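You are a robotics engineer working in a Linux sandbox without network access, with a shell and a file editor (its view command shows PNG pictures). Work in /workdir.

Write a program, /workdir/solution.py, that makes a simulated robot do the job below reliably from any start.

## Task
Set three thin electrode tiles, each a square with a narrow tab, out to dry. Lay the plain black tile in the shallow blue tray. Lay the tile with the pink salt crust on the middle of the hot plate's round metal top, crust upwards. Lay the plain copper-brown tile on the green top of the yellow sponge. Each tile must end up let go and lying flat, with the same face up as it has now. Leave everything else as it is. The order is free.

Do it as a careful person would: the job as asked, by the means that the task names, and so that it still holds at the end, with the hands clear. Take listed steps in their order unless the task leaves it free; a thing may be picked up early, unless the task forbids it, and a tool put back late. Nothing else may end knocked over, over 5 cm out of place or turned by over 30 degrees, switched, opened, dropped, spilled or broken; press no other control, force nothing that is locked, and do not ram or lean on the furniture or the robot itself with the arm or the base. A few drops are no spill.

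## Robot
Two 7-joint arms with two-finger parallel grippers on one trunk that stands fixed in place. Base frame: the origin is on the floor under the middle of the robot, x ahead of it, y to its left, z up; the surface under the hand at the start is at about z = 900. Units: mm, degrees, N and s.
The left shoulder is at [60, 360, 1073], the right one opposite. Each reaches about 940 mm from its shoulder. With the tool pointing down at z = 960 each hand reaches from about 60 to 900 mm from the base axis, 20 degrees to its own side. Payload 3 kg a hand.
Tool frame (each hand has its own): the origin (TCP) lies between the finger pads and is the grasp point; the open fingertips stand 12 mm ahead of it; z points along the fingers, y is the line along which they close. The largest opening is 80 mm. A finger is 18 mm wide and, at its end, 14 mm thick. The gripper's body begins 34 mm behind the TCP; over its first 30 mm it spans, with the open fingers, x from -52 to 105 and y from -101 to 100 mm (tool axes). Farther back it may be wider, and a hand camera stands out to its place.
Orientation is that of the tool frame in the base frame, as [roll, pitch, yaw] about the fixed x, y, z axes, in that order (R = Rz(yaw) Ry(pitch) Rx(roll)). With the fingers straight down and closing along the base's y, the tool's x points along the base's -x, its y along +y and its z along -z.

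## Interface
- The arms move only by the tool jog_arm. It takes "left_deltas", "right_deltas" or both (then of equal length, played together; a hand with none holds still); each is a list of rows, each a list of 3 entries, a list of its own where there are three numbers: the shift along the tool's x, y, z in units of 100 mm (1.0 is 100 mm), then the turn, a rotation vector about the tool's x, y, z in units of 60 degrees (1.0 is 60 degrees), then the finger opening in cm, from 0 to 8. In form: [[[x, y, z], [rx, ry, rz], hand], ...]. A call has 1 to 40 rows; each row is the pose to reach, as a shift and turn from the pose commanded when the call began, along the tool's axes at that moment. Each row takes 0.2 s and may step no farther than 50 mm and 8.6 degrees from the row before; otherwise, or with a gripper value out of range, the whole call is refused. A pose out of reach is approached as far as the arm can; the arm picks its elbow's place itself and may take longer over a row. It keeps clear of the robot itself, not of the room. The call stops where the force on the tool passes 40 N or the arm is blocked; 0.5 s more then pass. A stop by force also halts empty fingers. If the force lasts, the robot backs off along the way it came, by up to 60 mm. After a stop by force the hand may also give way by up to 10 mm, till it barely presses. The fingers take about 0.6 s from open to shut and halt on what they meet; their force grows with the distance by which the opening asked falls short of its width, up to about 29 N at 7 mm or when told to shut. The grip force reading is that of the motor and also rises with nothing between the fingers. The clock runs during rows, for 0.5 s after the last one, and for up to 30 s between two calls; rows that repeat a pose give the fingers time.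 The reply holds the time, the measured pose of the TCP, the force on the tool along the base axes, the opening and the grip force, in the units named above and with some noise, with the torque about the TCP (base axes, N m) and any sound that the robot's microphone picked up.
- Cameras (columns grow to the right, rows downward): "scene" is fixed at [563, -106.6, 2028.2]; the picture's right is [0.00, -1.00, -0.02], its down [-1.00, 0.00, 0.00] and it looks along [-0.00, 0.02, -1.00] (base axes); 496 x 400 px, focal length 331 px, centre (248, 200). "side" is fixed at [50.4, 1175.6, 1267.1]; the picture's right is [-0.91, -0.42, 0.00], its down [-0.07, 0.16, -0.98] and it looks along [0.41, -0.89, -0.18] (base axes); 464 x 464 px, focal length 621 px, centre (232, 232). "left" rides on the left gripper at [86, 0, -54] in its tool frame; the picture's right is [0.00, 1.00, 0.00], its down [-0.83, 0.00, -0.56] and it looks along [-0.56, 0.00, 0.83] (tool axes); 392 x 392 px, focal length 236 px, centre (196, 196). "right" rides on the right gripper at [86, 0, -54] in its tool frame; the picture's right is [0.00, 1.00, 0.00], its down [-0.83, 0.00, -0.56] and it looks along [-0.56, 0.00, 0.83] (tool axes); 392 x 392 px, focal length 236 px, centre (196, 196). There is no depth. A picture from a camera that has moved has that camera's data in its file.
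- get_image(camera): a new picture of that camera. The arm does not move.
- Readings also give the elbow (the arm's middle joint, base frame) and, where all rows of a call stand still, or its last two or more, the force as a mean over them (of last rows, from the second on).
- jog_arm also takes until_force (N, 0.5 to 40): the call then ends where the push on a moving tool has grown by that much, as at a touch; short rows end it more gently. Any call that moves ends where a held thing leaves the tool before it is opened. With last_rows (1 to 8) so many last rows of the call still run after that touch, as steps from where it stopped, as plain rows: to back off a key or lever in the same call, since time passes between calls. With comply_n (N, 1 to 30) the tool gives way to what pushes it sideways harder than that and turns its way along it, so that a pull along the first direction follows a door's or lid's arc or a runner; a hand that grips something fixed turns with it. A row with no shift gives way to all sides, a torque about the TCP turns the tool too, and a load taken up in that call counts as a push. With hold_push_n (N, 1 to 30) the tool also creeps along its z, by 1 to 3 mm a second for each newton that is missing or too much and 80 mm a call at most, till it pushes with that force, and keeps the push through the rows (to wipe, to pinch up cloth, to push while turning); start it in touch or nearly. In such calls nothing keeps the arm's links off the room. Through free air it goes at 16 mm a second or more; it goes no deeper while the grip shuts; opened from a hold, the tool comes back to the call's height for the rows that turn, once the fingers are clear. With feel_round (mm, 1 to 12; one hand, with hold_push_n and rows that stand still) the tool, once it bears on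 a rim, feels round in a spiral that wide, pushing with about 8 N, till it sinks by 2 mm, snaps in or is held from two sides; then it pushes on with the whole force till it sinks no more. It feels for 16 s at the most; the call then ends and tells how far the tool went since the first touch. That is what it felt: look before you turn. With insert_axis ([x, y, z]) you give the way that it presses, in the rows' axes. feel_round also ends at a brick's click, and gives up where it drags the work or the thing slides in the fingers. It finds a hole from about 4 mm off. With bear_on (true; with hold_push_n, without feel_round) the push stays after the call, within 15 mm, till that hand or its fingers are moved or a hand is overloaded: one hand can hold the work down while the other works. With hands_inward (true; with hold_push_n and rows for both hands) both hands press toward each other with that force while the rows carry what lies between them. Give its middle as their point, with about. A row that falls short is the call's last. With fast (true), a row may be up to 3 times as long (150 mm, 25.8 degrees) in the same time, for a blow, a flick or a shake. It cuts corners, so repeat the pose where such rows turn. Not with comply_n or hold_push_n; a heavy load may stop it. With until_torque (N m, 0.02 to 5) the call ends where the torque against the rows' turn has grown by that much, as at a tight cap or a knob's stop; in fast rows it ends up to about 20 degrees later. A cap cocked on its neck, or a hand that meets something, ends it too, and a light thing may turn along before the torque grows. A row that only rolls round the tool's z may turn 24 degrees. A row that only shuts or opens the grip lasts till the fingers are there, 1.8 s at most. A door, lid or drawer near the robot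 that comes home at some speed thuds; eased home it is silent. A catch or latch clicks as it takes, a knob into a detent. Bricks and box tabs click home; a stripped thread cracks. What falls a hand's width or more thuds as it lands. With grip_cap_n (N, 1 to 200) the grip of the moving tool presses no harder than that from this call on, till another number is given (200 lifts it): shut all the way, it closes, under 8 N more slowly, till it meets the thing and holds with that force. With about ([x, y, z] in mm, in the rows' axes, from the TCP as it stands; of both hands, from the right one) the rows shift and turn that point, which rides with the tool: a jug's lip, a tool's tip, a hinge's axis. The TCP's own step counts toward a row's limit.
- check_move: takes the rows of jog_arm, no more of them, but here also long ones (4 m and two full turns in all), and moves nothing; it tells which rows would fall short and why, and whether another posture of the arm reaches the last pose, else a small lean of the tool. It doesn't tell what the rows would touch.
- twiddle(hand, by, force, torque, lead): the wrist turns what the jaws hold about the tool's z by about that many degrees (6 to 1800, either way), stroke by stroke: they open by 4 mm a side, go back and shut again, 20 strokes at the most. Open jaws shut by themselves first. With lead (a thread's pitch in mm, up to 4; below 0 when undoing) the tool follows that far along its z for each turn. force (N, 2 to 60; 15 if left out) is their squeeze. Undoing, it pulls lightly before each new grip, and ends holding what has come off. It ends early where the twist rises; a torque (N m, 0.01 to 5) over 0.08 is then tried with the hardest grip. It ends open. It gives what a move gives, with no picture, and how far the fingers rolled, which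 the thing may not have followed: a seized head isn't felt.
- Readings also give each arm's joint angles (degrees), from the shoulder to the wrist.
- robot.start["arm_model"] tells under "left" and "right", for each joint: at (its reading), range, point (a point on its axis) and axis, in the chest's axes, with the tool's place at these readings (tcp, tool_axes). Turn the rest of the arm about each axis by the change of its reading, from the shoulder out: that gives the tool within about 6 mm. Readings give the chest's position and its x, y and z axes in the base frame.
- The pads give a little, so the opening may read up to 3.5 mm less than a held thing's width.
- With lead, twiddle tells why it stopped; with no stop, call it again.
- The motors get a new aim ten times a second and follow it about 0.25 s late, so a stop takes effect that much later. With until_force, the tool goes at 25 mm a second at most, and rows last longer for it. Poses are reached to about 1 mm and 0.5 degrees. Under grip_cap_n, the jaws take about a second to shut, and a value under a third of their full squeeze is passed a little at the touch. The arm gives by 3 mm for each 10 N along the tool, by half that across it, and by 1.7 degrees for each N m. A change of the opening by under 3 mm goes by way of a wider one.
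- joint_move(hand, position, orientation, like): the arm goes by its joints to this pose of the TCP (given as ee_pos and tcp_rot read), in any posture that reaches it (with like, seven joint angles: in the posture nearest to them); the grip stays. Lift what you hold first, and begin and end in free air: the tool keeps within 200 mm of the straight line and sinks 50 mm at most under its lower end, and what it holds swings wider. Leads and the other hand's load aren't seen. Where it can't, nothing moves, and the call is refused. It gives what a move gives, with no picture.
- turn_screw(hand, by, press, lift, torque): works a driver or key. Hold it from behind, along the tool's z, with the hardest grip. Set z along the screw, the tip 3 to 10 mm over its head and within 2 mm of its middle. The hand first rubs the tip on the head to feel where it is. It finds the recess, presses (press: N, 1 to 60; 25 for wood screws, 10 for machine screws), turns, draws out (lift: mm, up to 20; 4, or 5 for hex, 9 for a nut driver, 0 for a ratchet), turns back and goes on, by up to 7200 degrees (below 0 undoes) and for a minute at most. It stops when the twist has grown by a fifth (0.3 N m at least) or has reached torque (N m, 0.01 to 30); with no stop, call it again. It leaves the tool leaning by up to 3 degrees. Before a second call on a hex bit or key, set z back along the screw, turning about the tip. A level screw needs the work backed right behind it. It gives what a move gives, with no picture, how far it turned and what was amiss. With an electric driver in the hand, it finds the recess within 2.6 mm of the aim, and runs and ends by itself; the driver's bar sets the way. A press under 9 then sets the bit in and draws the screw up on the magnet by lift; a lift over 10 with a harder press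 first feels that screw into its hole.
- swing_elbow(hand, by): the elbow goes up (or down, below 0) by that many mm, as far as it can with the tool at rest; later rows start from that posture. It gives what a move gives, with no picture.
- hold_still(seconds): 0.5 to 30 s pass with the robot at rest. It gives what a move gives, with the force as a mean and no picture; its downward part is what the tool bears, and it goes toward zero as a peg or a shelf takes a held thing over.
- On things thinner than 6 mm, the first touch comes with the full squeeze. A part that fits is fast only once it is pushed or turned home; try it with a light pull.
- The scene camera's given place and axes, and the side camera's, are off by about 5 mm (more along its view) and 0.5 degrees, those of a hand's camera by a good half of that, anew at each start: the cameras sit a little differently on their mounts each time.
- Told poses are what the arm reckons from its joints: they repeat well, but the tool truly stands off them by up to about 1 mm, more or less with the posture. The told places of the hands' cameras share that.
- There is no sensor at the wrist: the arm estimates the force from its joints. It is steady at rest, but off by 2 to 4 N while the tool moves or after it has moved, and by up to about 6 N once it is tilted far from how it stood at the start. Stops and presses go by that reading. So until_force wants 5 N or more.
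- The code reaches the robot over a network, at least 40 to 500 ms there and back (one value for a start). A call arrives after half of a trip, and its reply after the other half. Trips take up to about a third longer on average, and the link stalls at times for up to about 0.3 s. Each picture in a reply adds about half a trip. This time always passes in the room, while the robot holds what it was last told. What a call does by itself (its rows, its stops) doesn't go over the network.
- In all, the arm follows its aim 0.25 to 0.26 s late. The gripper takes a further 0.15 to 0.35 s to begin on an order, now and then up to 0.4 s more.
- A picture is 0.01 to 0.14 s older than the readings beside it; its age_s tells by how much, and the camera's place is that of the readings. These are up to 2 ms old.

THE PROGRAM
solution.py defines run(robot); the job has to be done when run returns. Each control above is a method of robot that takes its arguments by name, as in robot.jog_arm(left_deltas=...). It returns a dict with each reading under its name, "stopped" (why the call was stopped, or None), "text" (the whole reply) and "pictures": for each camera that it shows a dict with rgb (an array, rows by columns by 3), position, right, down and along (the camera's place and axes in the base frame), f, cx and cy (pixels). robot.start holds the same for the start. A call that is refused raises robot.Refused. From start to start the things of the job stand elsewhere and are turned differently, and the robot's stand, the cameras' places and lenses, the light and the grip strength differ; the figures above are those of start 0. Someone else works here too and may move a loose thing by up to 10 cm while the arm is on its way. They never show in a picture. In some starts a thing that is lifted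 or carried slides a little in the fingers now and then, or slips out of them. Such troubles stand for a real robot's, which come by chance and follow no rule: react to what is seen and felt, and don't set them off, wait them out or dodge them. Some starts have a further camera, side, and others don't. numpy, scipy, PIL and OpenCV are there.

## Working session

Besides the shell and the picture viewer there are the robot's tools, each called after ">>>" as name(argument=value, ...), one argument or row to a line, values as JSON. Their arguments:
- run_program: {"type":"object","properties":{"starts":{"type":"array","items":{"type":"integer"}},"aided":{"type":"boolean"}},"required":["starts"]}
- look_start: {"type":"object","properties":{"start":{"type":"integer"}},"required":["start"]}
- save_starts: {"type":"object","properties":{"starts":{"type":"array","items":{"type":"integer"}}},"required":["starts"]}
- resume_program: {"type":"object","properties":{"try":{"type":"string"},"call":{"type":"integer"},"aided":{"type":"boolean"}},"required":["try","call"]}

Start 0 reads:
time_s: 0.0
left_ee_pos: [507.3, 247.7, 1136.7]
left_tcp_rot: [180.0, 0.0, 180.0]
left_ft_force: [0.0, 0.0, 0.0]
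left_torque: [0.0, 0.0, 0.0]
left_finger_gap: 80.0
left_gripper_force: 0.1
left_joint angles: [7.3, -17.5, 6.2, 127.6, 2.0, 69.8, 12.4]
left_elbow: [41.9, 353.2, 1398.8]
right_ee_pos: [566.0, -289.3, 1116.3]
right_tcp_rot: [179.9, 0.1, 180.0]
right_ft_force: [0.0, 0.0, 0.0]
right_torque: [0.0, 0.0, 0.0]
right_finger_gap: 80.0
right_gripper_force: 0.1
right_joint angles: [4.3, -8.2, 3.4, 121.2, 0.6, 66.9, 7.5]
right_elbow: [96.1, -351.9, 1397.0]
chest position: [-0.1, 0.1, 1073.1]
chest axes: [[1.0, 0.0, 0.0], [0.0, 1.0, 0.0], [0.0, 0.0, 1.0]]
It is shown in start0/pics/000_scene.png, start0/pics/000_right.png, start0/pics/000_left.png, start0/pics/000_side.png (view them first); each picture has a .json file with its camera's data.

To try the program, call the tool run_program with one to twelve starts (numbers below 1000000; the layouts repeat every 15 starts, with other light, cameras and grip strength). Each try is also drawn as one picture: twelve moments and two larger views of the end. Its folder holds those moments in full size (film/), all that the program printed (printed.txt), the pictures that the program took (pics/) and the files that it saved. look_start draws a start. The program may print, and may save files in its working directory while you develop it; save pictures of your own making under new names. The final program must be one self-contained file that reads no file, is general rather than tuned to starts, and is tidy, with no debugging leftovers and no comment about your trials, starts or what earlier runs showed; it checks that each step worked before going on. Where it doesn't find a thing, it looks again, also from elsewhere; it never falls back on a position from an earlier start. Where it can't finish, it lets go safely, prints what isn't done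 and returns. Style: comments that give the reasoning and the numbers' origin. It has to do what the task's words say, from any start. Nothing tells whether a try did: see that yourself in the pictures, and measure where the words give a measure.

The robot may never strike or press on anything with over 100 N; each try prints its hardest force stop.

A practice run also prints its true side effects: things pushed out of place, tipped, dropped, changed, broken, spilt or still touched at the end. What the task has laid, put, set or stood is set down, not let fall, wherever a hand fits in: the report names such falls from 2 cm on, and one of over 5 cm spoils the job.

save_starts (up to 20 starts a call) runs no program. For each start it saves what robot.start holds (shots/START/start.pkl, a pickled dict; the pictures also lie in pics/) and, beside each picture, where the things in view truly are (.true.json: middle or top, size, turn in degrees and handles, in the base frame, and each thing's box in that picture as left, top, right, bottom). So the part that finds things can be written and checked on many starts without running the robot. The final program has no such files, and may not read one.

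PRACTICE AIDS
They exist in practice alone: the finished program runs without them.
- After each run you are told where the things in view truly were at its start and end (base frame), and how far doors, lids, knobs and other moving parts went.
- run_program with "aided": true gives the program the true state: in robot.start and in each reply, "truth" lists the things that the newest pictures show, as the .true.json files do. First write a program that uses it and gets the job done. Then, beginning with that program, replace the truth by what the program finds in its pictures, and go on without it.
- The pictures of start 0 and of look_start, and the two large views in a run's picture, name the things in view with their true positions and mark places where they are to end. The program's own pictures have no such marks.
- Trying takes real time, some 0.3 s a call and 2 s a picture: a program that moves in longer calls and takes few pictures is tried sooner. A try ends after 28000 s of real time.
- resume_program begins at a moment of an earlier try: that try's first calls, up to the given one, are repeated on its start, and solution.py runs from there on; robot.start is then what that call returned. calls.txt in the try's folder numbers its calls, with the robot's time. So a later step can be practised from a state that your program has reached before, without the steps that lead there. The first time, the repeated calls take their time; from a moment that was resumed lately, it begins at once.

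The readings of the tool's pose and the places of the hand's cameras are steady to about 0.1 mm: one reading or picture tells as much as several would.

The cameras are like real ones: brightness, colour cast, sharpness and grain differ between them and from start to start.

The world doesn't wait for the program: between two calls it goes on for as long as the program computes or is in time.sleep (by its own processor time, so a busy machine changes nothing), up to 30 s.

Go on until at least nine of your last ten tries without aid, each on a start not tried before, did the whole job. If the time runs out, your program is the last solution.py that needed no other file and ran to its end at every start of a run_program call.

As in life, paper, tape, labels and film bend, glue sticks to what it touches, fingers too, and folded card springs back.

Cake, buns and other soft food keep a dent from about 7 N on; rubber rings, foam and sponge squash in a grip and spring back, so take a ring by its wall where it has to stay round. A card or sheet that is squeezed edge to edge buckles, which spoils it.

```bash
cd /workdir; ls -laR . | head -50; cat start0/pics/*.json; nproc; python3 -c "import cv2, scipy, numpy; print(cv2.__version__, scipy.__version__, numpy.__version__)"
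```

```text
.:
total 16
drwxr-xr-x  4 agent agent 4096 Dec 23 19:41 .
drwxr-xr-x 22 root  root  4096 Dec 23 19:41 ..
drwxr-xr-x  2 agent agent 4096 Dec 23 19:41 pics
drwxr-xr-x  3 agent agent 4096 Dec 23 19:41 start0

./pics:
total 8
drwxr-xr-x 2 agent agent 4096 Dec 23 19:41 .
drwxr-xr-x 4 agent agent 4096 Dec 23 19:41 ..

./start0:
total 12
drwxr-xr-x 3 agent agent 4096 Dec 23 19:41 .
drwxr-xr-x 4 agent agent 4096 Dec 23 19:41 ..
drwxr-xr-x 2 agent agent 4096 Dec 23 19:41 pics

./start0/pics:
total 1108
drwxr-xr-x 2 agent agent   4096 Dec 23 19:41 .
drwxr-xr-x 3 agent agent   4096 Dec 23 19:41 ..
-rw-r--r-- 1 agent agent    194 Jan  1  1970 000_left.json
-rw-r--r-- 1 agent agent 220627 Jan  1  1970 000_left.png
-rw-r--r-- 1 agent agent    195 Jan  1  1970 000_right.json
-rw-r--r-- 1 agent agent 208562 Jan  1  1970 000_right.png
-rw-r--r-- 1 agent agent    191 Jan  1  1970 000_scene.json
-rw-r--r-- 1 agent agent 338941 Jan  1  1970 000_scene.png
-rw-r--r-- 1 agent agent    194 Jan  1  1970 000_side.json
-rw-r--r-- 1 agent agent 337510 Jan  1  1970 000_side.png
{"position": [421.4, 246.3, 1190.9], "right": [-0.0005, 1.0, 0.0013], "down": [0.8274, -0.0003, 0.5617], "along": [0.5617, 0.0013, -0.8274], "f": 235.9, "cx": 196.0, "cy": 196.0, "age_s": 0.108}{"position": [479.1, -289.3, 1170.1], "right": [-0.0012, 1.0, 0.0026], "down": [0.8269, -0.0004, 0.5624], "along": [0.5624, 0.0028, -0.8269], "f": 235.9, "cx": 196.0, "cy": 196.0, "age_s": 0.124}{"position": [563.0, -106.6, 2028.2], "right": [0.0, -0.9997, -0.0236], "down": [-1.0, 0.0, 0.0011], "along": [-0.0011, 0.0236, -0.9997], "f": 330.8, "cx": 248.0, "cy": 200.0, "age_s": 0.113}{"position": [50.4, 1175.6, 1267.1], "right": [-0.9086, -0.4176, 0.0], "down": [-0.0743, 0.1617, -0.984], "along": [0.411, -0.8941, -0.178], "f":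 621.1, "cx": 232.0, "cy": 232.0, "age_s": 0.118}2
4.12.0 1.16.1 2.3.5
```

View /workdir/start0/pics/000_scene.png

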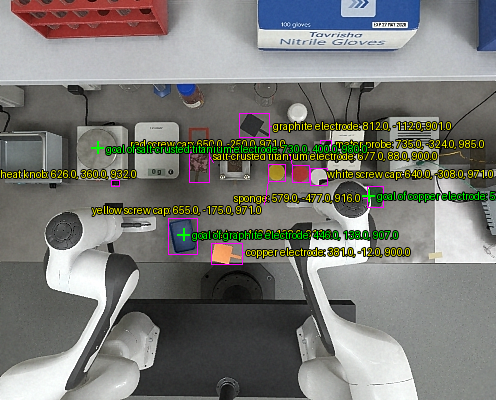

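View /workdir/start0/pics/000_right.png

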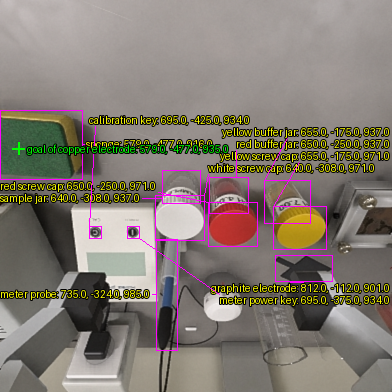

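View /workdir/start0/pics/000_left.png

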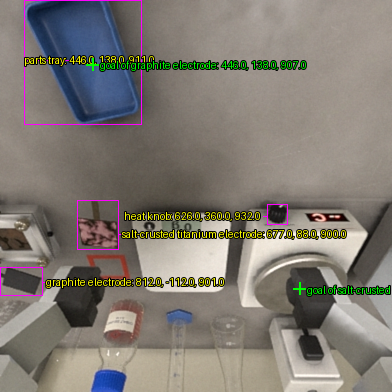

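View /workdir/start0/pics/000_side.png

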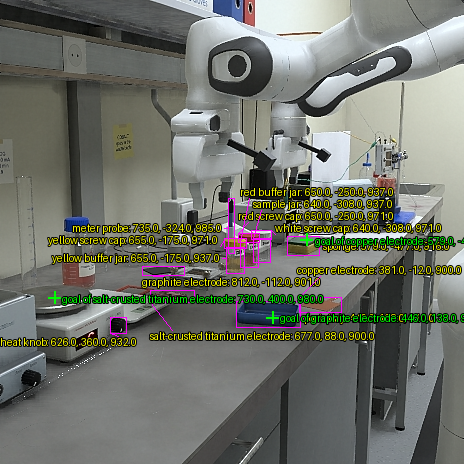

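>>> save_starts(
  starts=[0,1,2,3,4,5,6,7,8,9,10,11,12,13,14,15,16,17,18,19],
)

```text
shots/0: start.pkl, pics/000_scene.true.json, pics/000_right.true.json, pics/000_left.true.json, pics/000_side.true.json
shots/1: start.pkl, pics/000_scene.true.json, pics/000_right.true.json, pics/000_left.true.json, pics/000_side.true.json
shots/2: start.pkl, pics/000_scene.true.json, pics/000_right.true.json, pics/000_left.true.json, pics/000_side.true.json
shots/3: start.pkl, pics/000_scene.true.json, pics/000_right.true.json, pics/000_left.true.json, pics/000_side.true.json
shots/4: start.pkl, pics/000_scene.true.json, pics/000_right.true.json, pics/000_left.true.json, pics/000_side.true.json
shots/5: start.pkl, pics/000_scene.true.json, pics/000_right.true.json, pics/000_left.true.json, pics/000_side.true.json
shots/6: start.pkl, pics/000_scene.true.json, pics/000_right.true.json, pics/000_left.true.json, pics/000_side.true.json
shots/7: start.pkl, pics/000_scene.true.json, pics/000_right.true.json, pics/000_left.true.json, pics/000_side.true.json
shots/8: start.pkl, pics/000_scene.true.json, pics/000_right.true.json, pics/000_left.true.json, pics/000_side.true.json
shots/9: start.pkl, pics/000_scene.true.json, pics/000_right.true.json, pics/000_left.true.json, pics/000_side.true.json
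shots/10: start.pkl, pics/000_scene.true.json, pics/000_right.true.json, pics/000_left.true.json, pics/000_side.true.json
shots/11: start.pkl, pics/000_scene.true.json, pics/000_right.true.json, pics/000_left.true.json, pics/000_side.true.json
shots/12: start.pkl, pics/000_scene.true.json, pics/000_right.true.json, pics/000_left.true.json, pics/000_side.true.json
shots/13: start.pkl, pics/000_scene.true.json, pics/000_right.true.json, pics/000_left.true.json, pics/000_side.true.json
shots/14: start.pkl, pics/000_scene.true.json, pics/000_right.true.json, pics/000_left.true.json, pics/000_side.true.json
shots/15: start.pkl, pics/000_scene.true.json, pics/000_right.true.json, pics/000_left.true.json, pics/000_side.true.json
shots/16: start.pkl, pics/000_scene.true.json, pics/000_right.true.json, pics/000_left.true.json, pics/000_side.true.json
shots/17: start.pkl, pics/000_scene.true.json, pics/000_right.true.json, pics/000_left.true.json, pics/000_side.true.json
shots/18: start.pkl, pics/000_scene.true.json, pics/000_right.true.json, pics/000_left.true.json, pics/000_side.true.json
shots/19: start.pkl, pics/000_scene.true.json, pics/000_right.true.json, pics/000_left.true.json, pics/000_side.true.json
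```

```bash
cd /workdir; ls shots/0 shots/0/pics; cat shots/0/pics/000_scene.true.json; python3 -c "
import pickle
s=pickle.load(open('shots/0/start.pkl','rb'))
for k,v in s.items():
    if k=='pictures':
        for c,p in v.items(): print(c,{a:(b if a!='rgb' else b.shape) for a,b in p.items()})
    else: print(k,repr(v))
"
```

```text
shots/0:
pics
start.pkl

shots/0/pics:
000_left.json
000_left.png
000_left.true.json
000_right.json
000_right.png
000_right.true.json
000_scene.json
000_scene.png
000_scene.true.json
000_side.json
000_side.png
000_side.true.json
{"time_s": 0.0, "things": [{"name": "graphite electrode", "centre": [812.0, -112.0, 901.0], "size": [62.0, 99.0, 3.0], "yaw": -32.0, "tilt": 0, "foot_top_z": [900.0, 903.0], "box": [239, 113, 269, 137]}, {"name": "parts tray", "centre": [446.0, 138.0, 911.0], "size": [110.0, 75.0, 22.0], "yaw": 12.0, "tilt": 0, "foot_top_z": [900.0, 922.0], "box": [168, 218, 197, 254]}, {"name": "salt-crusted titanium electrode", "centre": [677.0, 88.0, 900.0], "size": [62.0, 99.0, 1.0], "yaw": -98.0, "tilt": 0, "foot_top_z": [900.0, 901.0], "box": [189, 152, 209, 182]}, {"name": "hot plate", "top": [730.0, 400.0, 980.0], "size": [120.0, 120.0], "yaw": -90.0}, {"name": "copper electrode", "centre": [381.0, -12.0, 900.0], "size": [62.0, 99.0, 1.0], "yaw": -12.0, "tilt": 0, "foot_top_z": [900.0, 901.0], "box": [211, 243, 242, 264]}, {"name": "sponge", "centre": [579.0, -477.0, 916.0], "corners": [[612.0, -435.0, 903.0], [553.0, -430.0, 917.0], [546.0, -519.0, 929.0], [605.0, -524.0, 917.0]], "top_z": 932.0, "box": [367, 186, 383, 207]}, {"name": "white screw cap", "centre": [640.0, -308.0, 971.0], "size": [52.0, 52.0, 14.0], "yaw": -90.0, "tilt": 0, "foot_top_z": [964.0, 978.0], "box": [310, 168, 327, 185]}, {"name": "red screw cap",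 "centre": [650.0, -250.0, 971.0], "size": [52.0, 52.0, 14.0], "yaw": -90.0, "tilt": 0, "foot_top_z": [964.0, 978.0], "box": [292, 165, 309, 182]}, {"name": "sample jar", "centre": [640.0, -308.0, 937.0], "size": [44.0, 44.0, 75.0], "yaw": -90.0, "tilt": 0, "foot_top_z": [900.0, 975.0]}, {"name": "yellow screw cap", "centre": [655.0, -175.0, 971.0], "size": [52.0, 52.0, 14.0], "yaw": -90.0, "tilt": 0, "foot_top_z": [964.0, 978.0], "box": [268, 164, 285, 181]}, {"name": "red buffer jar", "centre": [650.0, -250.0, 937.0], "size": [44.0, 44.0, 75.0], "yaw": -90.0, "tilt": 0, "foot_top_z": [900.0, 975.0]}, {"name": "meter probe", "centre": [735.0, -324.0, 985.0], "size": [16.0, 16.0, 150.0], "yaw": -90.0, "tilt": 0, "foot_top_z": [910.0, 1060.0], "box": [320, 140, 331, 149]}, {"name": "yellow buffer jar", "centre": [655.0, -175.0, 937.0], "size": [44.0, 44.0, 75.0], "yaw": -90.0, "tilt": 0, "foot_top_z": [900.0, 975.0]}, {"name": "meter power key", "centre": [695.0, -375.0, 934.0], "handles": [[695.0, -375.0, 935.0]], "moves": "slides", "axis": [0.37, 0.0, -0.93], "now": -0.0, "shut_open": [0.0, 2.0]}, {"name": "calibration key", "centre": [695.0, -425.0, 934.0], "handles": [[695.0, -425.0, 935.0]], "moves": "slides", "axis": [0.37, 0.0, -0.93], "now": -0.0, "shut_open": [0.0, 2.0]}, {"name": "heat knob", "centre": [626.0, 360.0, 932.0], "handles": [[624.0, 360.0, 932.0]], "moves": "turns", "axis": [1.0, 0.0, 0.0], "pivot": [635.0, 360.0, 932.0], "now": 0.0, "shut_open": [0.0, 270.0], "box": [111, 180, 119, 186]}]}stopped None
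text 'time_s: 0.0\nleft_ee_pos: [507.3, 247.7, 1136.7]\nleft_tcp_rot: [180.0, 0.0, 180.0]\nleft_ft_force: [0.0, 0.0, 0.0]\nleft_torque: [0.0, 0.0, 0.0]\nleft_finger_gap: 80.0\nleft_gripper_force: 0.1\nleft_joint angles: [7.3, -17.5, 6.2, 127.6, 2.0, 69.8, 12.4]\nleft_elbow: [41.9, 353.2, 1398.8]\nright_ee_pos: [566.0, -289.3, 1116.3]\nright_tcp_rot: [179.9, 0.1, 180.0]\nright_ft_force: [0.0, 0.0, 0.0]\nright_torque: [0.0, 0.0, 0.0]\nright_finger_gap: 80.0\nright_gripper_force: 0.1\nright_joint angles: [4.3, -8.2, 3.4, 121.2, 0.6, 66.9, 7.5]\nright_elbow: [96.1, -351.9, 1397.0]\nchest position: [-0.1, 0.1, 1073.1]\nchest axes: [[1.0, 0.0, 0.0], [0.0, 1.0, 0.0], [0.0, 0.0, 1.0]]'
time_s 0.0
left_ee_pos [507.3, 247.7, 1136.7]
left_tcp_rot [180.0, 0.0, 180.0]
left_ft_force [0.0, 0.0, 0.0]
left_torque [0.0, 0.0, 0.0]
left_finger_gap 80.0
left_gripper_force 0.1
left_joint angles [7.3, -17.5, 6.2, 127.6, 2.0, 69.8, 12.4]
left_elbow [41.9, 353.2, 1398.8]
right_ee_pos [566.0, -289.3, 1116.3]
right_tcp_rot [179.9, 0.1, 180.0]
right_ft_force [0.0, 0.0, 0.0]
right_torque [0.0, 0.0, 0.0]
right_finger_gap 80.0
right_gripper_force 0.1
right_joint angles [4.3, -8.2, 3.4, 121.2, 0.6, 66.9, 7.5]
right_elbow [96.1, -351.9, 1397.0]
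chest position [-0.1, 0.1, 1073.1]
chest axes [[1.0, 0.0, 0.0], [0.0, 1.0, 0.0], [0.0, 0.0, 1.0]]
scene {'position': array([ 563. , -106.6, 2028.2]), 'right': array([ 0.    , -0.9997, -0.0236]), 'down': array([-1.    ,  0.    ,  0.0011]), 'along': array([-0.0011,  0.0236, -0.9997]), 'f': 330.8, 'cx': 248.0, 'cy': 200.0, 'age_s': 0.113, 'rgb': (400, 496, 3)}
right {'position': array([ 479.1, -289.3, 1170.1]), 'right': array([-0.0012,  1.    ,  0.0026]), 'down': array([ 8.269e-01, -4.000e-04,  5.624e-01]), 'along': array([ 0.5624,  0.0028, -0.8269]), 'f': 235.9, 'cx': 196.0, 'cy': 196.0, 'age_s': 0.124, 'rgb': (392, 392, 3)}
left {'position': array([ 421.4,  246.3, 1190.9]), 'right': array([-5.0e-04,  1.0e+00,  1.3e-03]), 'down': array([ 8.274e-01, -3.000e-04,  5.617e-01]), 'along': array([ 0.5617,  0.0013, -0.8274]), 'f': 235.9, 'cx': 196.0, 'cy': 196.0, 'age_s': 0.108, 'rgb': (392, 392, 3)}
side {'position': array([  50.4, 1175.6, 1267.1]), 'right': array([-0.9086, -0.4176,  0.    ]), 'down': array([-0.0743,  0.1617, -0.984 ]), 'along': array([ 0.411 , -0.8941, -0.178 ]), 'f': 621.1, 'cx': 232.0, 'cy': 232.0, 'age_s': 0.118, 'rgb': (464, 464, 3)}
arm_model {'left': {'at': [7.26, -17.5, 6.16, 127.62, 1.98, 69.77, 12.45], 'range': [[-164.0, 164.0], [-99.0, 99.0], [-164.0, 164.0], [6.0, 174.0], [-164.0, 164.0], [-33.0, 179.0], [-209.0, 119.0]], 'point': [[60.0, 360.0, 0.0], [60.0, 360.0, 0.0], [-34.3, 372.0, 301.4], [42.2, 353.3, 326.0], [421.3, 266.7, 270.8], [421.3, 266.7, 270.8], [507.3, 247.7, 163.8]], 'axis': [[0.0, 0.0, -1.0], [0.1263, 0.992, 0.0], [0.2983, -0.038, -0.9537], [0.2271, 0.9733, 0.0323], [-0.9164, 0.2024, 0.3454], [0.2156, 0.9765, -0.0001], [-0.0004, 0.0002, 1.0]], 'slides': [False, False, False, False, False, False, False], 'tcp': [507.3, 247.7, 63.8], 'tool_axes':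 [[-1.0, 0.0001, -0.0004], [0.0001, 1.0, -0.0002], [0.0004, -0.0002, -1.0]]}, 'right': {'at': [4.34, -8.16, 3.43, 121.18, 0.59, 66.89, 7.46], 'range': [[-164.0, 164.0], [-99.0, 99.0], [-164.0, 164.0], [6.0, 174.0], [-164.0, 164.0], [-33.0, 179.0], [-209.0, 119.0]], 'point': [[60.0, -360.0, 0.0], [60.0, -360.0, 0.0], [15.3, -363.4, 312.8], [96.2, -352.3, 324.5], [478.4, -301.0, 250.2], [478.4, -301.0, 250.2], [565.8, -289.4, 143.3]], 'axis': [[0.0, 0.0, 1.0], [-0.0756, 0.9971, 0.0], [-0.1416, -0.0107, 0.9899], [-0.1346, 0.9909, -0.0085], [0.9123, 0.1205, -0.3913], [-0.1306, 0.9914, 0.001], [0.0013, 0.0011, -1.0]], 'slides': [False, False, False, False, False, False, False], 'tcp': [565.9, -289.3, 43.3], 'tool_axes': [[-1.0, -0.0007, -0.0013], [-0.0007, 1.0, 0.0011], [0.0013, 0.0011, -1.0]]}}
```

```bash
cd /workdir; cat > tbl.py <<'E'
import json,glob,pickle
for s in range(20):
    T={}
    for f in glob.glob(f'shots/{s}/pics/*.true.json'):
        for t in json.load(open(f))['things']: T[t['name']]=t
    st=pickle.load(open(f'shots/{s}/start.pkl','rb'))
    print(s, list(st['pictures']), st['left_ee_pos'],st['right_ee_pos'], st['chest position'], [ (c,p['rgb'].shape[:2],p['f']) for c,p in st['pictures'].items()], st['pictures']['scene']['position'])
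    for n,t in sorted(T.items()):
        if any(k in n for k in ['electrode','tray','hot','sponge']):
            print('    ',n,t.get('centre',t.get('top')),t.get('size'),t.get('yaw'),t.get('foot_top_z',t.get('top_z')), t.get('corners',''))
    print('    ',[n for n in T if not any(k in n for k in ['electrode','tray','hot','sponge'])] if s==0 else '')
E
python3 tbl.py
python3 -c "
from PIL import Image
import numpy as np
for g in range(4):
    ims=[Image.open(f'shots/{s}/pics/000_scene.png').convert('RGB') for s in range(g*4,g*4+4)]
    W=Image.new('RGB',(2000,1400))
    for i,im in enumerate(ims):
        k=1000/im.width
        im=im.resize((1000,int(im.height*k)),Image.BICUBIC)
        W.paste(im.crop((0,0,1000,700)),((i%2)*1000,(i//2)*700))
    W.save(f'/tmp/m{g}.png')
"
```

```text
0 ['scene', 'right', 'left', 'side'] [507.3, 247.7, 1136.7] [566.0, -289.3, 1116.3] [-0.1, 0.1, 1073.1] [('scene', (400, 496), 330.8), ('right', (392, 392), 235.9), ('left', (392, 392), 235.9), ('side', (464, 464), 621.1)] [ 563.  -106.6 2028.2]
     copper electrode [381.0, -12.0, 900.0] [62.0, 99.0, 1.0] -12.0 [900.0, 901.0] 
     graphite electrode [812.0, -112.0, 901.0] [62.0, 99.0, 3.0] -32.0 [900.0, 903.0] 
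     hot plate [730.0, 400.0, 980.0] [120.0, 120.0] -90.0 None 
     parts tray [446.0, 138.0, 911.0] [110.0, 75.0, 22.0] 12.0 [900.0, 922.0] 
     salt-crusted titanium electrode [677.0, 88.0, 900.0] [62.0, 99.0, 1.0] -98.0 [900.0, 901.0] 
     sponge [579.0, -477.0, 916.0] None None 932.0 [[612.0, -435.0, 903.0], [553.0, -430.0, 917.0], [546.0, -519.0, 929.0], [605.0, -524.0, 917.0]]
     ['white screw cap', 'red screw cap', 'sample jar', 'yellow screw cap', 'red buffer jar', 'meter probe', 'yellow buffer jar', 'meter power key', 'calibration key', 'heat knob']
1 ['scene', 'right', 'left', 'side'] [610.4, 187.4, 1131.5] [531.5, -234.2, 1147.0] [0.1, 0.0, 1073.0] [('scene', (400, 496), 396.6), ('right', (392, 392), 235.9), ('left', (392, 392), 235.9), ('side', (464, 464), 537.9)] [ 265.6  167.3 2031.1]
     copper electrode [255.0, -199.0, 900.0] [62.0, 99.0, 1.0] 71.0 [900.0, 901.0] 
     graphite electrode [861.0, -142.0, 901.0] [62.0, 99.0, 3.0] 164.0 [900.0, 903.0] 
     hot plate [580.0, 400.0, 980.0] [120.0, 120.0] -90.0 None 
     parts tray [280.0, 220.0, 911.0] [110.0, 75.0, 22.0] -23.0 [900.0, 922.0] 
     salt-crusted titanium electrode [527.0, 87.0, 900.0] [62.0, 99.0, 1.0] -98.0 [900.0, 901.0] 
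     sponge [345.0, -361.0, 916.0] None None 932.0 [[397.0, -376.0, 903.0], [378.0, -319.0, 903.0], [293.0, -346.0, 917.0], [312.0, -403.0, 903.0]]
     
2 ['scene', 'right', 'left', 'side'] [524.7, 368.1, 1212.3] [524.6, -138.6, 1201.0] [-0.2, -0.1, 1073.0] [('scene', (400, 496), 344.9), ('right', (392, 392), 235.9), ('left', (392, 392), 235.9), ('side', (464, 464), 523.4)] [ 554.1  -93.6 2072.8]
     copper electrode [415.0, -92.0, 900.0] [62.0, 99.0, 1.0] -23.0 [900.0, 901.0] 
     graphite electrode [772.0, 45.0, 901.0] [62.0, 99.0, 3.0] 92.0 [900.0, 903.0] 
     hot plate [673.0, 450.0, 940.0] [150.0, 175.0, 80.0] -90.0 [900.0, 980.0] 
     parts tray [434.0, 264.0, 911.0] [110.0, 75.0, 22.0] -116.0 [900.0, 922.0] 
     salt-crusted titanium electrode [627.0, 137.0, 900.0] [62.0, 99.0, 1.0] -98.0 [900.0, 901.0] 
     sponge [409.0, -379.0, 916.0] None None 932.0 [[463.0, -384.0, 929.0], [434.0, -331.0, 917.0], [355.0, -374.0, 903.0], [384.0, -427.0, 917.0]]
     
3 ['scene', 'right', 'left', 'side'] [464.9, 240.0, 1123.7] [559.7, -260.3, 1180.5] [-0.0, -0.1, 1072.8] [('scene', (400, 496), 368.1), ('right', (392, 392), 235.9), ('left', (392, 392), 235.9), ('side', (464, 464), 450.7)] [ 4.195e+02 -1.900e+00  2.059e+03]
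     copper electrode [563.0, -85.0, 900.0] [62.0, 99.0, 1.0] -39.0 [900.0, 901.0] 
     graphite electrode [799.0, -18.0, 901.0] [62.0, 99.0, 3.0] -173.0 [900.0, 903.0] 
     hot plate [730.0, 450.0, 980.0] [120.0, 120.0] -90.0 None 
     parts tray [433.0, 187.0, 911.0] [110.0, 75.0, 22.0] 11.0 [900.0, 922.0] 
     salt-crusted titanium electrode [677.0, 138.0, 900.0] [62.0, 99.0, 1.0] -98.0 [900.0, 901.0] 
     sponge [479.0, -435.0, 916.0] None None 932.0 [[529.0, -414.0, 929.0], [479.0, -381.0, 903.0], [429.0, -456.0, 903.0], [479.0, -489.0, 917.0]]
     
4 ['scene', 'right', 'left', 'side'] [535.0, 228.3, 1188.3] [614.4, -248.1, 1129.4] [0.0, -0.1, 1073.1] [('scene', (400, 496), 332.7), ('right', (392, 392), 235.9), ('left', (392, 392), 235.9), ('side', (464, 464), 461.1)] [ 488.5 -428.4 2030.3]
     copper electrode [466.0, 48.0, 900.0] [62.0, 99.0, 1.0] 5.0 [900.0, 901.0] 
     graphite electrode [786.0, -95.0, 901.0] [62.0, 99.0, 3.0] 5.0 [900.0, 903.0] 
     hot plate [680.0, 400.0, 980.0] [120.0, 120.0] -90.0 None 
     parts tray [487.0, 396.0, 911.0] [110.0, 75.0, 22.0] -99.0 [900.0, 922.0] 
     salt-crusted titanium electrode [627.0, 87.0, 900.0] [62.0, 99.0, 1.0] -98.0 [900.0, 901.0] 
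     sponge [438.0, -512.0, 916.0] None None 932.0 [[475.0, -552.0, 903.0], [460.0, -463.0, 917.0], [401.0, -473.0, 903.0], [416.0, -561.0, 903.0]]
     
5 ['scene', 'right', 'left', 'side'] [489.3, 257.5, 1154.9] [592.7, -197.1, 1115.7] [0.0, -0.1, 1073.1] [('scene', (400, 496), 402.7), ('right', (392, 392), 235.9), ('left', (392, 392), 235.9), ('side', (464, 464), 400.9)] [ 258.6 -189.2 2012.7]
     copper electrode [422.0, -5.0, 900.0] [62.0, 99.0, 1.0] -103.0 [900.0, 901.0] 
     graphite electrode [798.0, -72.0, 901.0] [62.0, 99.0, 3.0] -163.0 [900.0, 903.0] 
     hot plate [730.0, 400.0, 980.0] [120.0, 120.0] -90.0 None 
     parts tray [492.0, 287.0, 911.0] [110.0, 75.0, 22.0] -173.0 [900.0, 922.0] 
     salt-crusted titanium electrode [677.0, 87.0, 900.0] [62.0, 99.0, 1.0] -98.0 [900.0, 901.0] 
     sponge [467.0, -444.0, 916.0] None None 932.0 [[505.0, -482.0, 917.0], [487.0, -394.0, 929.0], [429.0, -406.0, 903.0], [446.0, -494.0, 903.0]]
     
6 ['scene', 'right', 'left', 'side'] [549.6, 185.0, 1163.3] [493.3, -360.8, 1141.4] [-0.2, -0.3, 1073.3] [('scene', (400, 496), 454.0), ('right', (392, 392), 235.9), ('left', (392, 392), 235.9), ('side', (464, 464), 385.8)] [ 237.4 -270.4 1961.7]
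     copper electrode [277.0, -228.0, 900.0] [62.0, 99.0, 1.0] -161.0 [900.0, 901.0] 
     graphite electrode [907.0, -99.0, 901.0] [62.0, 99.0, 3.0] 29.0 [900.0, 903.0] 
     hot plate [573.0, 300.0, 940.0] [150.0, 175.0, 80.0] -90.0 [900.0, 980.0] 
     parts tray [271.0, -14.0, 911.0] [110.0, 75.0, 22.0] -5.0 [900.0, 922.0] 
     salt-crusted titanium electrode [527.0, -13.0, 900.0] [62.0, 99.0, 1.0] -98.0 [900.0, 901.0] 
     sponge [347.0, -387.0, 916.0] None None 932.0 [[399.0, -401.0, 903.0], [380.0, -344.0, 903.0], [295.0, -373.0, 917.0], [314.0, -430.0, 903.0]]
     
7 ['scene', 'right', 'left', 'side'] [592.7, 337.0, 1202.6] [650.5, -248.6, 1186.7] [0.2, -0.1, 1072.9] [('scene', (400, 496), 322.7), ('right', (392, 392), 235.9), ('left', (392, 392), 235.9), ('side', (464, 464), 637.4)] [ 494.8  -43.  2049.1]
     copper electrode [502.0, 6.0, 900.0] [62.0, 99.0, 1.0] -108.0 [900.0, 901.0] 
     graphite electrode [697.0, -127.0, 901.0] [62.0, 99.0, 3.0] 152.0 [900.0, 903.0] 
     hot plate [680.0, 450.0, 980.0] [120.0, 120.0] -90.0 None 
     parts tray [366.0, 57.0, 911.0] [110.0, 75.0, 22.0] 47.0 [900.0, 922.0] 
     salt-crusted titanium electrode [627.0, 137.0, 900.0] [62.0, 99.0, 1.0] -98.0 [900.0, 901.0] 
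     sponge [400.0, -427.0, 916.0] None None 932.0 [[450.0, -448.0, 903.0], [400.0, -373.0, 903.0], [350.0, -406.0, 903.0], [399.0, -481.0, 917.0]]
     
8 ['scene', 'right', 'left', 'side'] [637.4, 147.8, 1126.6] [483.3, -268.1, 1159.7] [0.1, -0.1, 1073.0] [('scene', (400, 496), 549.5), ('right', (392, 392), 235.9), ('left', (392, 392), 235.9), ('side', (464, 464), 522.7)] [-2.0000e+00  6.8500e+01  2.2533e+03]
     copper electrode [415.0, -180.0, 900.0] [62.0, 99.0, 1.0] 29.0 [900.0, 901.0] 
     graphite electrode [733.0, -71.0, 901.0] [62.0, 99.0, 3.0] -101.0 [900.0, 903.0] 
     hot plate [630.0, 350.0, 980.0] [120.0, 120.0] -90.0 None 
     parts tray [453.0, 4.0, 911.0] [110.0, 75.0, 22.0] -176.0 [900.0, 922.0] 
     salt-crusted titanium electrode [577.0, 38.0, 900.0] [62.0, 99.0, 1.0] -98.0 [900.0, 901.0] 
     sponge [446.0, -449.0, 916.0] None None 932.0 [[500.0, -448.0, 903.0], [425.0, -399.0, 903.0], [392.0, -450.0, 903.0], [467.0, -499.0, 929.0]]
     
9 ['scene', 'right', 'left', 'side'] [493.9, 281.8, 1146.7] [596.9, -173.1, 1124.0] [-0.1, -0.2, 1072.9] [('scene', (400, 496), 361.1), ('right', (392, 392), 235.9), ('left', (392, 392), 235.9), ('side', (464, 464), 637.4)] [ 407.   168.7 2038.1]
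     copper electrode [352.0, -150.0, 900.0] [62.0, 99.0, 1.0] 107.0 [900.0, 901.0] 
     graphite electrode [695.0, -11.0, 901.0] [62.0, 99.0, 3.0] -10.0 [900.0, 903.0] 
     hot plate [630.0, 450.0, 980.0] [120.0, 120.0] -90.0 None 
     parts tray [446.0, 93.0, 911.0] [110.0, 75.0, 22.0] -74.0 [900.0, 922.0] 
     salt-crusted titanium electrode [577.0, 137.0, 900.0] [62.0, 99.0, 1.0] -98.0 [900.0, 901.0] 
     sponge [455.0, -452.0, 916.0] None None 932.0 [[489.0, -494.0, 903.0], [480.0, -404.0, 929.0], [421.0, -411.0, 903.0], [430.0, -500.0, 903.0]]
     
10 ['scene', 'right', 'left', 'side'] [533.3, 355.0, 1125.0] [670.3, -122.8, 1162.4] [-0.1, -0.0, 1072.8] [('scene', (400, 496), 492.7), ('right', (392, 392), 235.9), ('left', (392, 392), 235.9), ('side', (464, 464), 637.4)] [ 416.9  306.4 2056.7]
     copper electrode [362.0, 123.0, 900.0] [62.0, 99.0, 1.0] 98.0 [900.0, 901.0] 
     graphite electrode [762.0, 54.0, 901.0] [62.0, 99.0, 3.0] -78.0 [900.0, 903.0] 
     hot plate [673.0, 450.0, 940.0] [150.0, 175.0, 80.0] -90.0 [900.0, 980.0] 
     parts tray [365.0, 344.0, 911.0] [110.0, 75.0, 22.0] -81.0 [900.0, 922.0] 
     salt-crusted titanium electrode [627.0, 137.0, 900.0] [62.0, 99.0, 1.0] -98.0 [900.0, 901.0] 
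     sponge [359.0, -310.0, 916.0] None None 932.0 [[408.0, -287.0, 903.0], [319.0, -274.0, 917.0], [310.0, -333.0, 903.0], [399.0, -346.0, 903.0]]
     
11 ['scene', 'right', 'left', 'side'] [485.7, 236.0, 1203.1] [497.8, -161.6, 1193.0] [-0.2, -0.0, 1072.8] [('scene', (400, 496), 336.1), ('right', (392, 392), 235.9), ('left', (392, 392), 235.9), ('side', (464, 464), 533.1)] [ 637.3  124.4 2020.1]
     copper electrode [485.0, -242.0, 900.0] [62.0, 99.0, 1.0] 154.0 [900.0, 901.0] 
     graphite electrode [754.0, -3.0, 901.0] [62.0, 99.0, 3.0] 170.0 [900.0, 903.0] 
     hot plate [680.0, 450.0, 980.0] [120.0, 120.0] -90.0 None 
     parts tray [514.0, 125.0, 911.0] [110.0, 75.0, 22.0] 81.0 [900.0, 922.0] 
     salt-crusted titanium electrode [627.0, 137.0, 900.0] [62.0, 99.0, 1.0] -98.0 [900.0, 901.0] 
     sponge [531.0, -429.0, 916.0] None None 932.0 [[583.0, -443.0, 903.0], [524.0, -376.0, 903.0], [479.0, -415.0, 903.0], [538.0, -482.0, 929.0]]
     
12 ['scene', 'right', 'left', 'side'] [624.5, 232.0, 1165.6] [622.3, -251.6, 1192.2] [-0.1, 0.1, 1073.0] [('scene', (400, 496), 506.8), ('right', (392, 392), 235.9), ('left', (392, 392), 235.9), ('side', (464, 464), 534.0)] [ 146.8   48.7 1975.3]
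     copper electrode [485.0, -281.0, 900.0] [62.0, 99.0, 1.0] 150.0 [900.0, 901.0] 
     graphite electrode [784.0, -60.0, 901.0] [62.0, 99.0, 3.0] 122.0 [900.0, 903.0] 
     hot plate [673.0, 350.0, 940.0] [150.0, 175.0, 80.0] -90.0 [900.0, 980.0] 
     parts tray [501.0, 183.0, 911.0] [110.0, 75.0, 22.0] 109.0 [900.0, 922.0] 
     salt-crusted titanium electrode [627.0, 38.0, 900.0] [62.0, 99.0, 1.0] -98.0 [900.0, 901.0] 
     sponge [352.0, -363.0, 916.0] None None 932.0 [[395.0, -395.0, 903.0], [366.0, -311.0, 917.0], [309.0, -331.0, 903.0], [339.0, -415.0, 903.0]]
     
13 ['scene', 'right', 'left', 'side'] [501.9, 210.4, 1146.7] [487.4, -180.7, 1168.3] [-0.1, 0.0, 1073.1] [('scene', (400, 496), 324.0), ('right', (392, 392), 235.9), ('left', (392, 392), 235.9), ('side', (464, 464), 637.4)] [ 599.4   97.  2006.9]
     copper electrode [517.0, -200.0, 900.0] [62.0, 99.0, 1.0] -157.0 [900.0, 901.0] 
     graphite electrode [796.0, -10.0, 901.0] [62.0, 99.0, 3.0] -14.0 [900.0, 903.0] 
     hot plate [680.0, 400.0, 980.0] [120.0, 120.0] -90.0 None 
     parts tray [496.0, 54.0, 911.0] [110.0, 75.0, 22.0] -167.0 [900.0, 922.0] 
     salt-crusted titanium electrode [627.0, 87.0, 900.0] [62.0, 99.0, 1.0] -98.0 [900.0, 901.0] 
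     sponge [523.0, -425.0, 916.0] None None 932.0 [[576.0, -417.0, 903.0], [536.0, -373.0, 903.0], [470.0, -433.0, 917.0], [510.0, -477.0, 903.0]]
     
14 ['scene', 'right', 'left', 'side'] [457.5, 321.9, 1185.9] [621.3, -88.7, 1162.0] [-0.0, -0.2, 1073.1] [('scene', (400, 496), 486.7), ('right', (392, 392), 235.9), ('left', (392, 392), 235.9), ('side', (464, 464), 637.4)] [  86.7  117.  2074. ]
     copper electrode [388.0, -48.0, 900.0] [62.0, 99.0, 1.0] 82.0 [900.0, 901.0] 
     graphite electrode [880.0, 182.0, 901.0] [62.0, 99.0, 3.0] -58.0 [900.0, 903.0] 
     hot plate [580.0, 500.0, 980.0] [120.0, 120.0] -90.0 None 
     parts tray [393.0, 215.0, 911.0] [110.0, 75.0, 22.0] -127.0 [900.0, 922.0] 
     salt-crusted titanium electrode [527.0, 187.0, 900.0] [62.0, 99.0, 1.0] -98.0 [900.0, 901.0] 
     sponge [315.0, -313.0, 916.0] None None 932.0 [[365.0, -333.0, 917.0], [314.0, -259.0, 929.0], [265.0, -293.0, 917.0], [316.0, -367.0, 903.0]]
     
15 ['scene', 'right', 'left', 'side'] [576.9, 230.2, 1220.9] [583.8, -190.9, 1179.1] [-0.1, 0.1, 1073.1] [('scene', (400, 496), 356.7), ('right', (392, 392), 235.9), ('left', (392, 392), 235.9), ('side', (464, 464), 479.9)] [ 415.2 -131.2 2019.6]
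     copper electrode [381.0, -12.0, 900.0] [62.0, 99.0, 1.0] -13.0 [900.0, 901.0] 
     graphite electrode [812.0, -112.0, 901.0] [62.0, 99.0, 3.0] -32.0 [900.0, 903.0] 
     hot plate [730.0, 400.0, 980.0] [120.0, 120.0] -90.0 None 
     parts tray [446.0, 138.0, 911.0] [110.0, 75.0, 22.0] 12.0 [900.0, 922.0] 
     salt-crusted titanium electrode [677.0, 87.0, 900.0] [62.0, 99.0, 1.0] -98.0 [900.0, 901.0] 
     sponge [579.0, -477.0, 916.0] None None 932.0 [[612.0, -435.0, 903.0], [552.0, -430.0, 917.0], [546.0, -520.0, 929.0], [605.0, -524.0, 917.0]]
     
16 ['scene', 'right', 'left', 'side'] [593.1, 296.9, 1184.6] [627.5, -250.3, 1187.7] [0.0, 0.1, 1073.0] [('scene', (400, 496), 366.6), ('right', (392, 392), 235.9), ('left', (392, 392), 235.9), ('side', (464, 464), 637.4)] [ 263.6   77.4 2039.5]
     copper electrode [255.0, -199.0, 900.0] [62.0, 99.0, 1.0] 72.0 [900.0, 901.0] 
     graphite electrode [861.0, -142.0, 901.0] [62.0, 99.0, 3.0] 164.0 [900.0, 903.0] 
     hot plate [573.0, 400.0, 940.0] [150.0, 175.0, 80.0] -90.0 [900.0, 980.0] 
     parts tray [280.0, 220.0, 911.0] [110.0, 75.0, 22.0] -23.0 [900.0, 922.0] 
     salt-crusted titanium electrode [527.0, 88.0, 900.0] [62.0, 99.0, 1.0] -98.0 [900.0, 901.0] 
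     sponge [345.0, -361.0, 916.0] None None 932.0 [[397.0, -375.0, 903.0], [378.0, -319.0, 903.0], [293.0, -346.0, 917.0], [312.0, -403.0, 903.0]]
     
17 ['scene', 'right', 'left', 'side'] [526.0, 295.5, 1185.3] [547.1, -145.2, 1123.0] [-0.0, -0.0, 1072.8] [('scene', (400, 496), 331.6), ('right', (392, 392), 235.9), ('left', (392, 392), 235.9), ('side', (464, 464), 637.4)] [ 317.8 -244.7 2027. ]
     copper electrode [415.0, -92.0, 900.0] [62.0, 99.0, 1.0] -23.0 [900.0, 901.0] 
     graphite electrode [772.0, 45.0, 901.0] [62.0, 99.0, 3.0] 92.0 [900.0, 903.0] 
     hot plate [680.0, 450.0, 980.0] [120.0, 120.0] -90.0 None 
     parts tray [434.0, 264.0, 911.0] [110.0, 75.0, 22.0] -116.0 [900.0, 922.0] 
     salt-crusted titanium electrode [627.0, 137.0, 900.0] [62.0, 99.0, 1.0] -98.0 [900.0, 901.0] 
     sponge [409.0, -379.0, 916.0] None None 932.0 [[463.0, -384.0, 929.0], [434.0, -331.0, 917.0], [355.0, -374.0, 903.0], [384.0, -427.0, 917.0]]
     
18 ['scene', 'right', 'left', 'side'] [624.3, 258.6, 1200.3] [561.8, -208.8, 1189.2] [-0.0, -0.0, 1073.1] [('scene', (400, 496), 334.5), ('right', (392, 392), 235.9), ('left', (392, 392), 235.9), ('side', (464, 464), 412.3)] [ 669.8 -239.2 2015. ]
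     copper electrode [563.0, -85.0, 900.0] [62.0, 99.0, 1.0] -39.0 [900.0, 901.0] 
     graphite electrode [799.0, -18.0, 901.0] [62.0, 99.0, 3.0] -173.0 [900.0, 903.0] 
     hot plate [730.0, 450.0, 980.0] [120.0, 120.0] -90.0 None 
     parts tray [433.0, 187.0, 911.0] [110.0, 75.0, 22.0] 11.0 [900.0, 922.0] 
     salt-crusted titanium electrode [677.0, 137.0, 900.0] [62.0, 99.0, 1.0] -98.0 [900.0, 901.0] 
     sponge [479.0, -435.0, 916.0] None None 932.0 [[529.0, -415.0, 929.0], [479.0, -381.0, 903.0], [429.0, -456.0, 903.0], [479.0, -489.0, 917.0]]
     
19 ['scene', 'right', 'left', 'side'] [445.4, 291.3, 1131.0] [495.5, -172.8, 1110.5] [-0.2, 0.0, 1073.1] [('scene', (400, 496), 310.8), ('right', (392, 392), 235.9), ('left', (392, 392), 235.9), ('side', (464, 464), 430.5)] [ 486.3  159.1 2079.6]
     copper electrode [466.0, 48.0, 900.0] [62.0, 99.0, 1.0] 5.0 [900.0, 901.0] 
     graphite electrode [786.0, -95.0, 901.0] [62.0, 99.0, 3.0] 5.0 [900.0, 903.0] 
     hot plate [680.0, 400.0, 980.0] [120.0, 120.0] -90.0 None 
     parts tray [487.0, 396.0, 911.0] [110.0, 75.0, 22.0] -99.0 [900.0, 922.0] 
     salt-crusted titanium electrode [627.0, 87.0, 900.0] [62.0, 99.0, 1.0] -98.0 [900.0, 901.0] 
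     sponge [438.0, -512.0, 916.0] None None 932.0 [[475.0, -552.0, 903.0], [460.0, -463.0, 917.0], [401.0, -473.0, 903.0], [416.0, -561.0, 903.0]]
     
```

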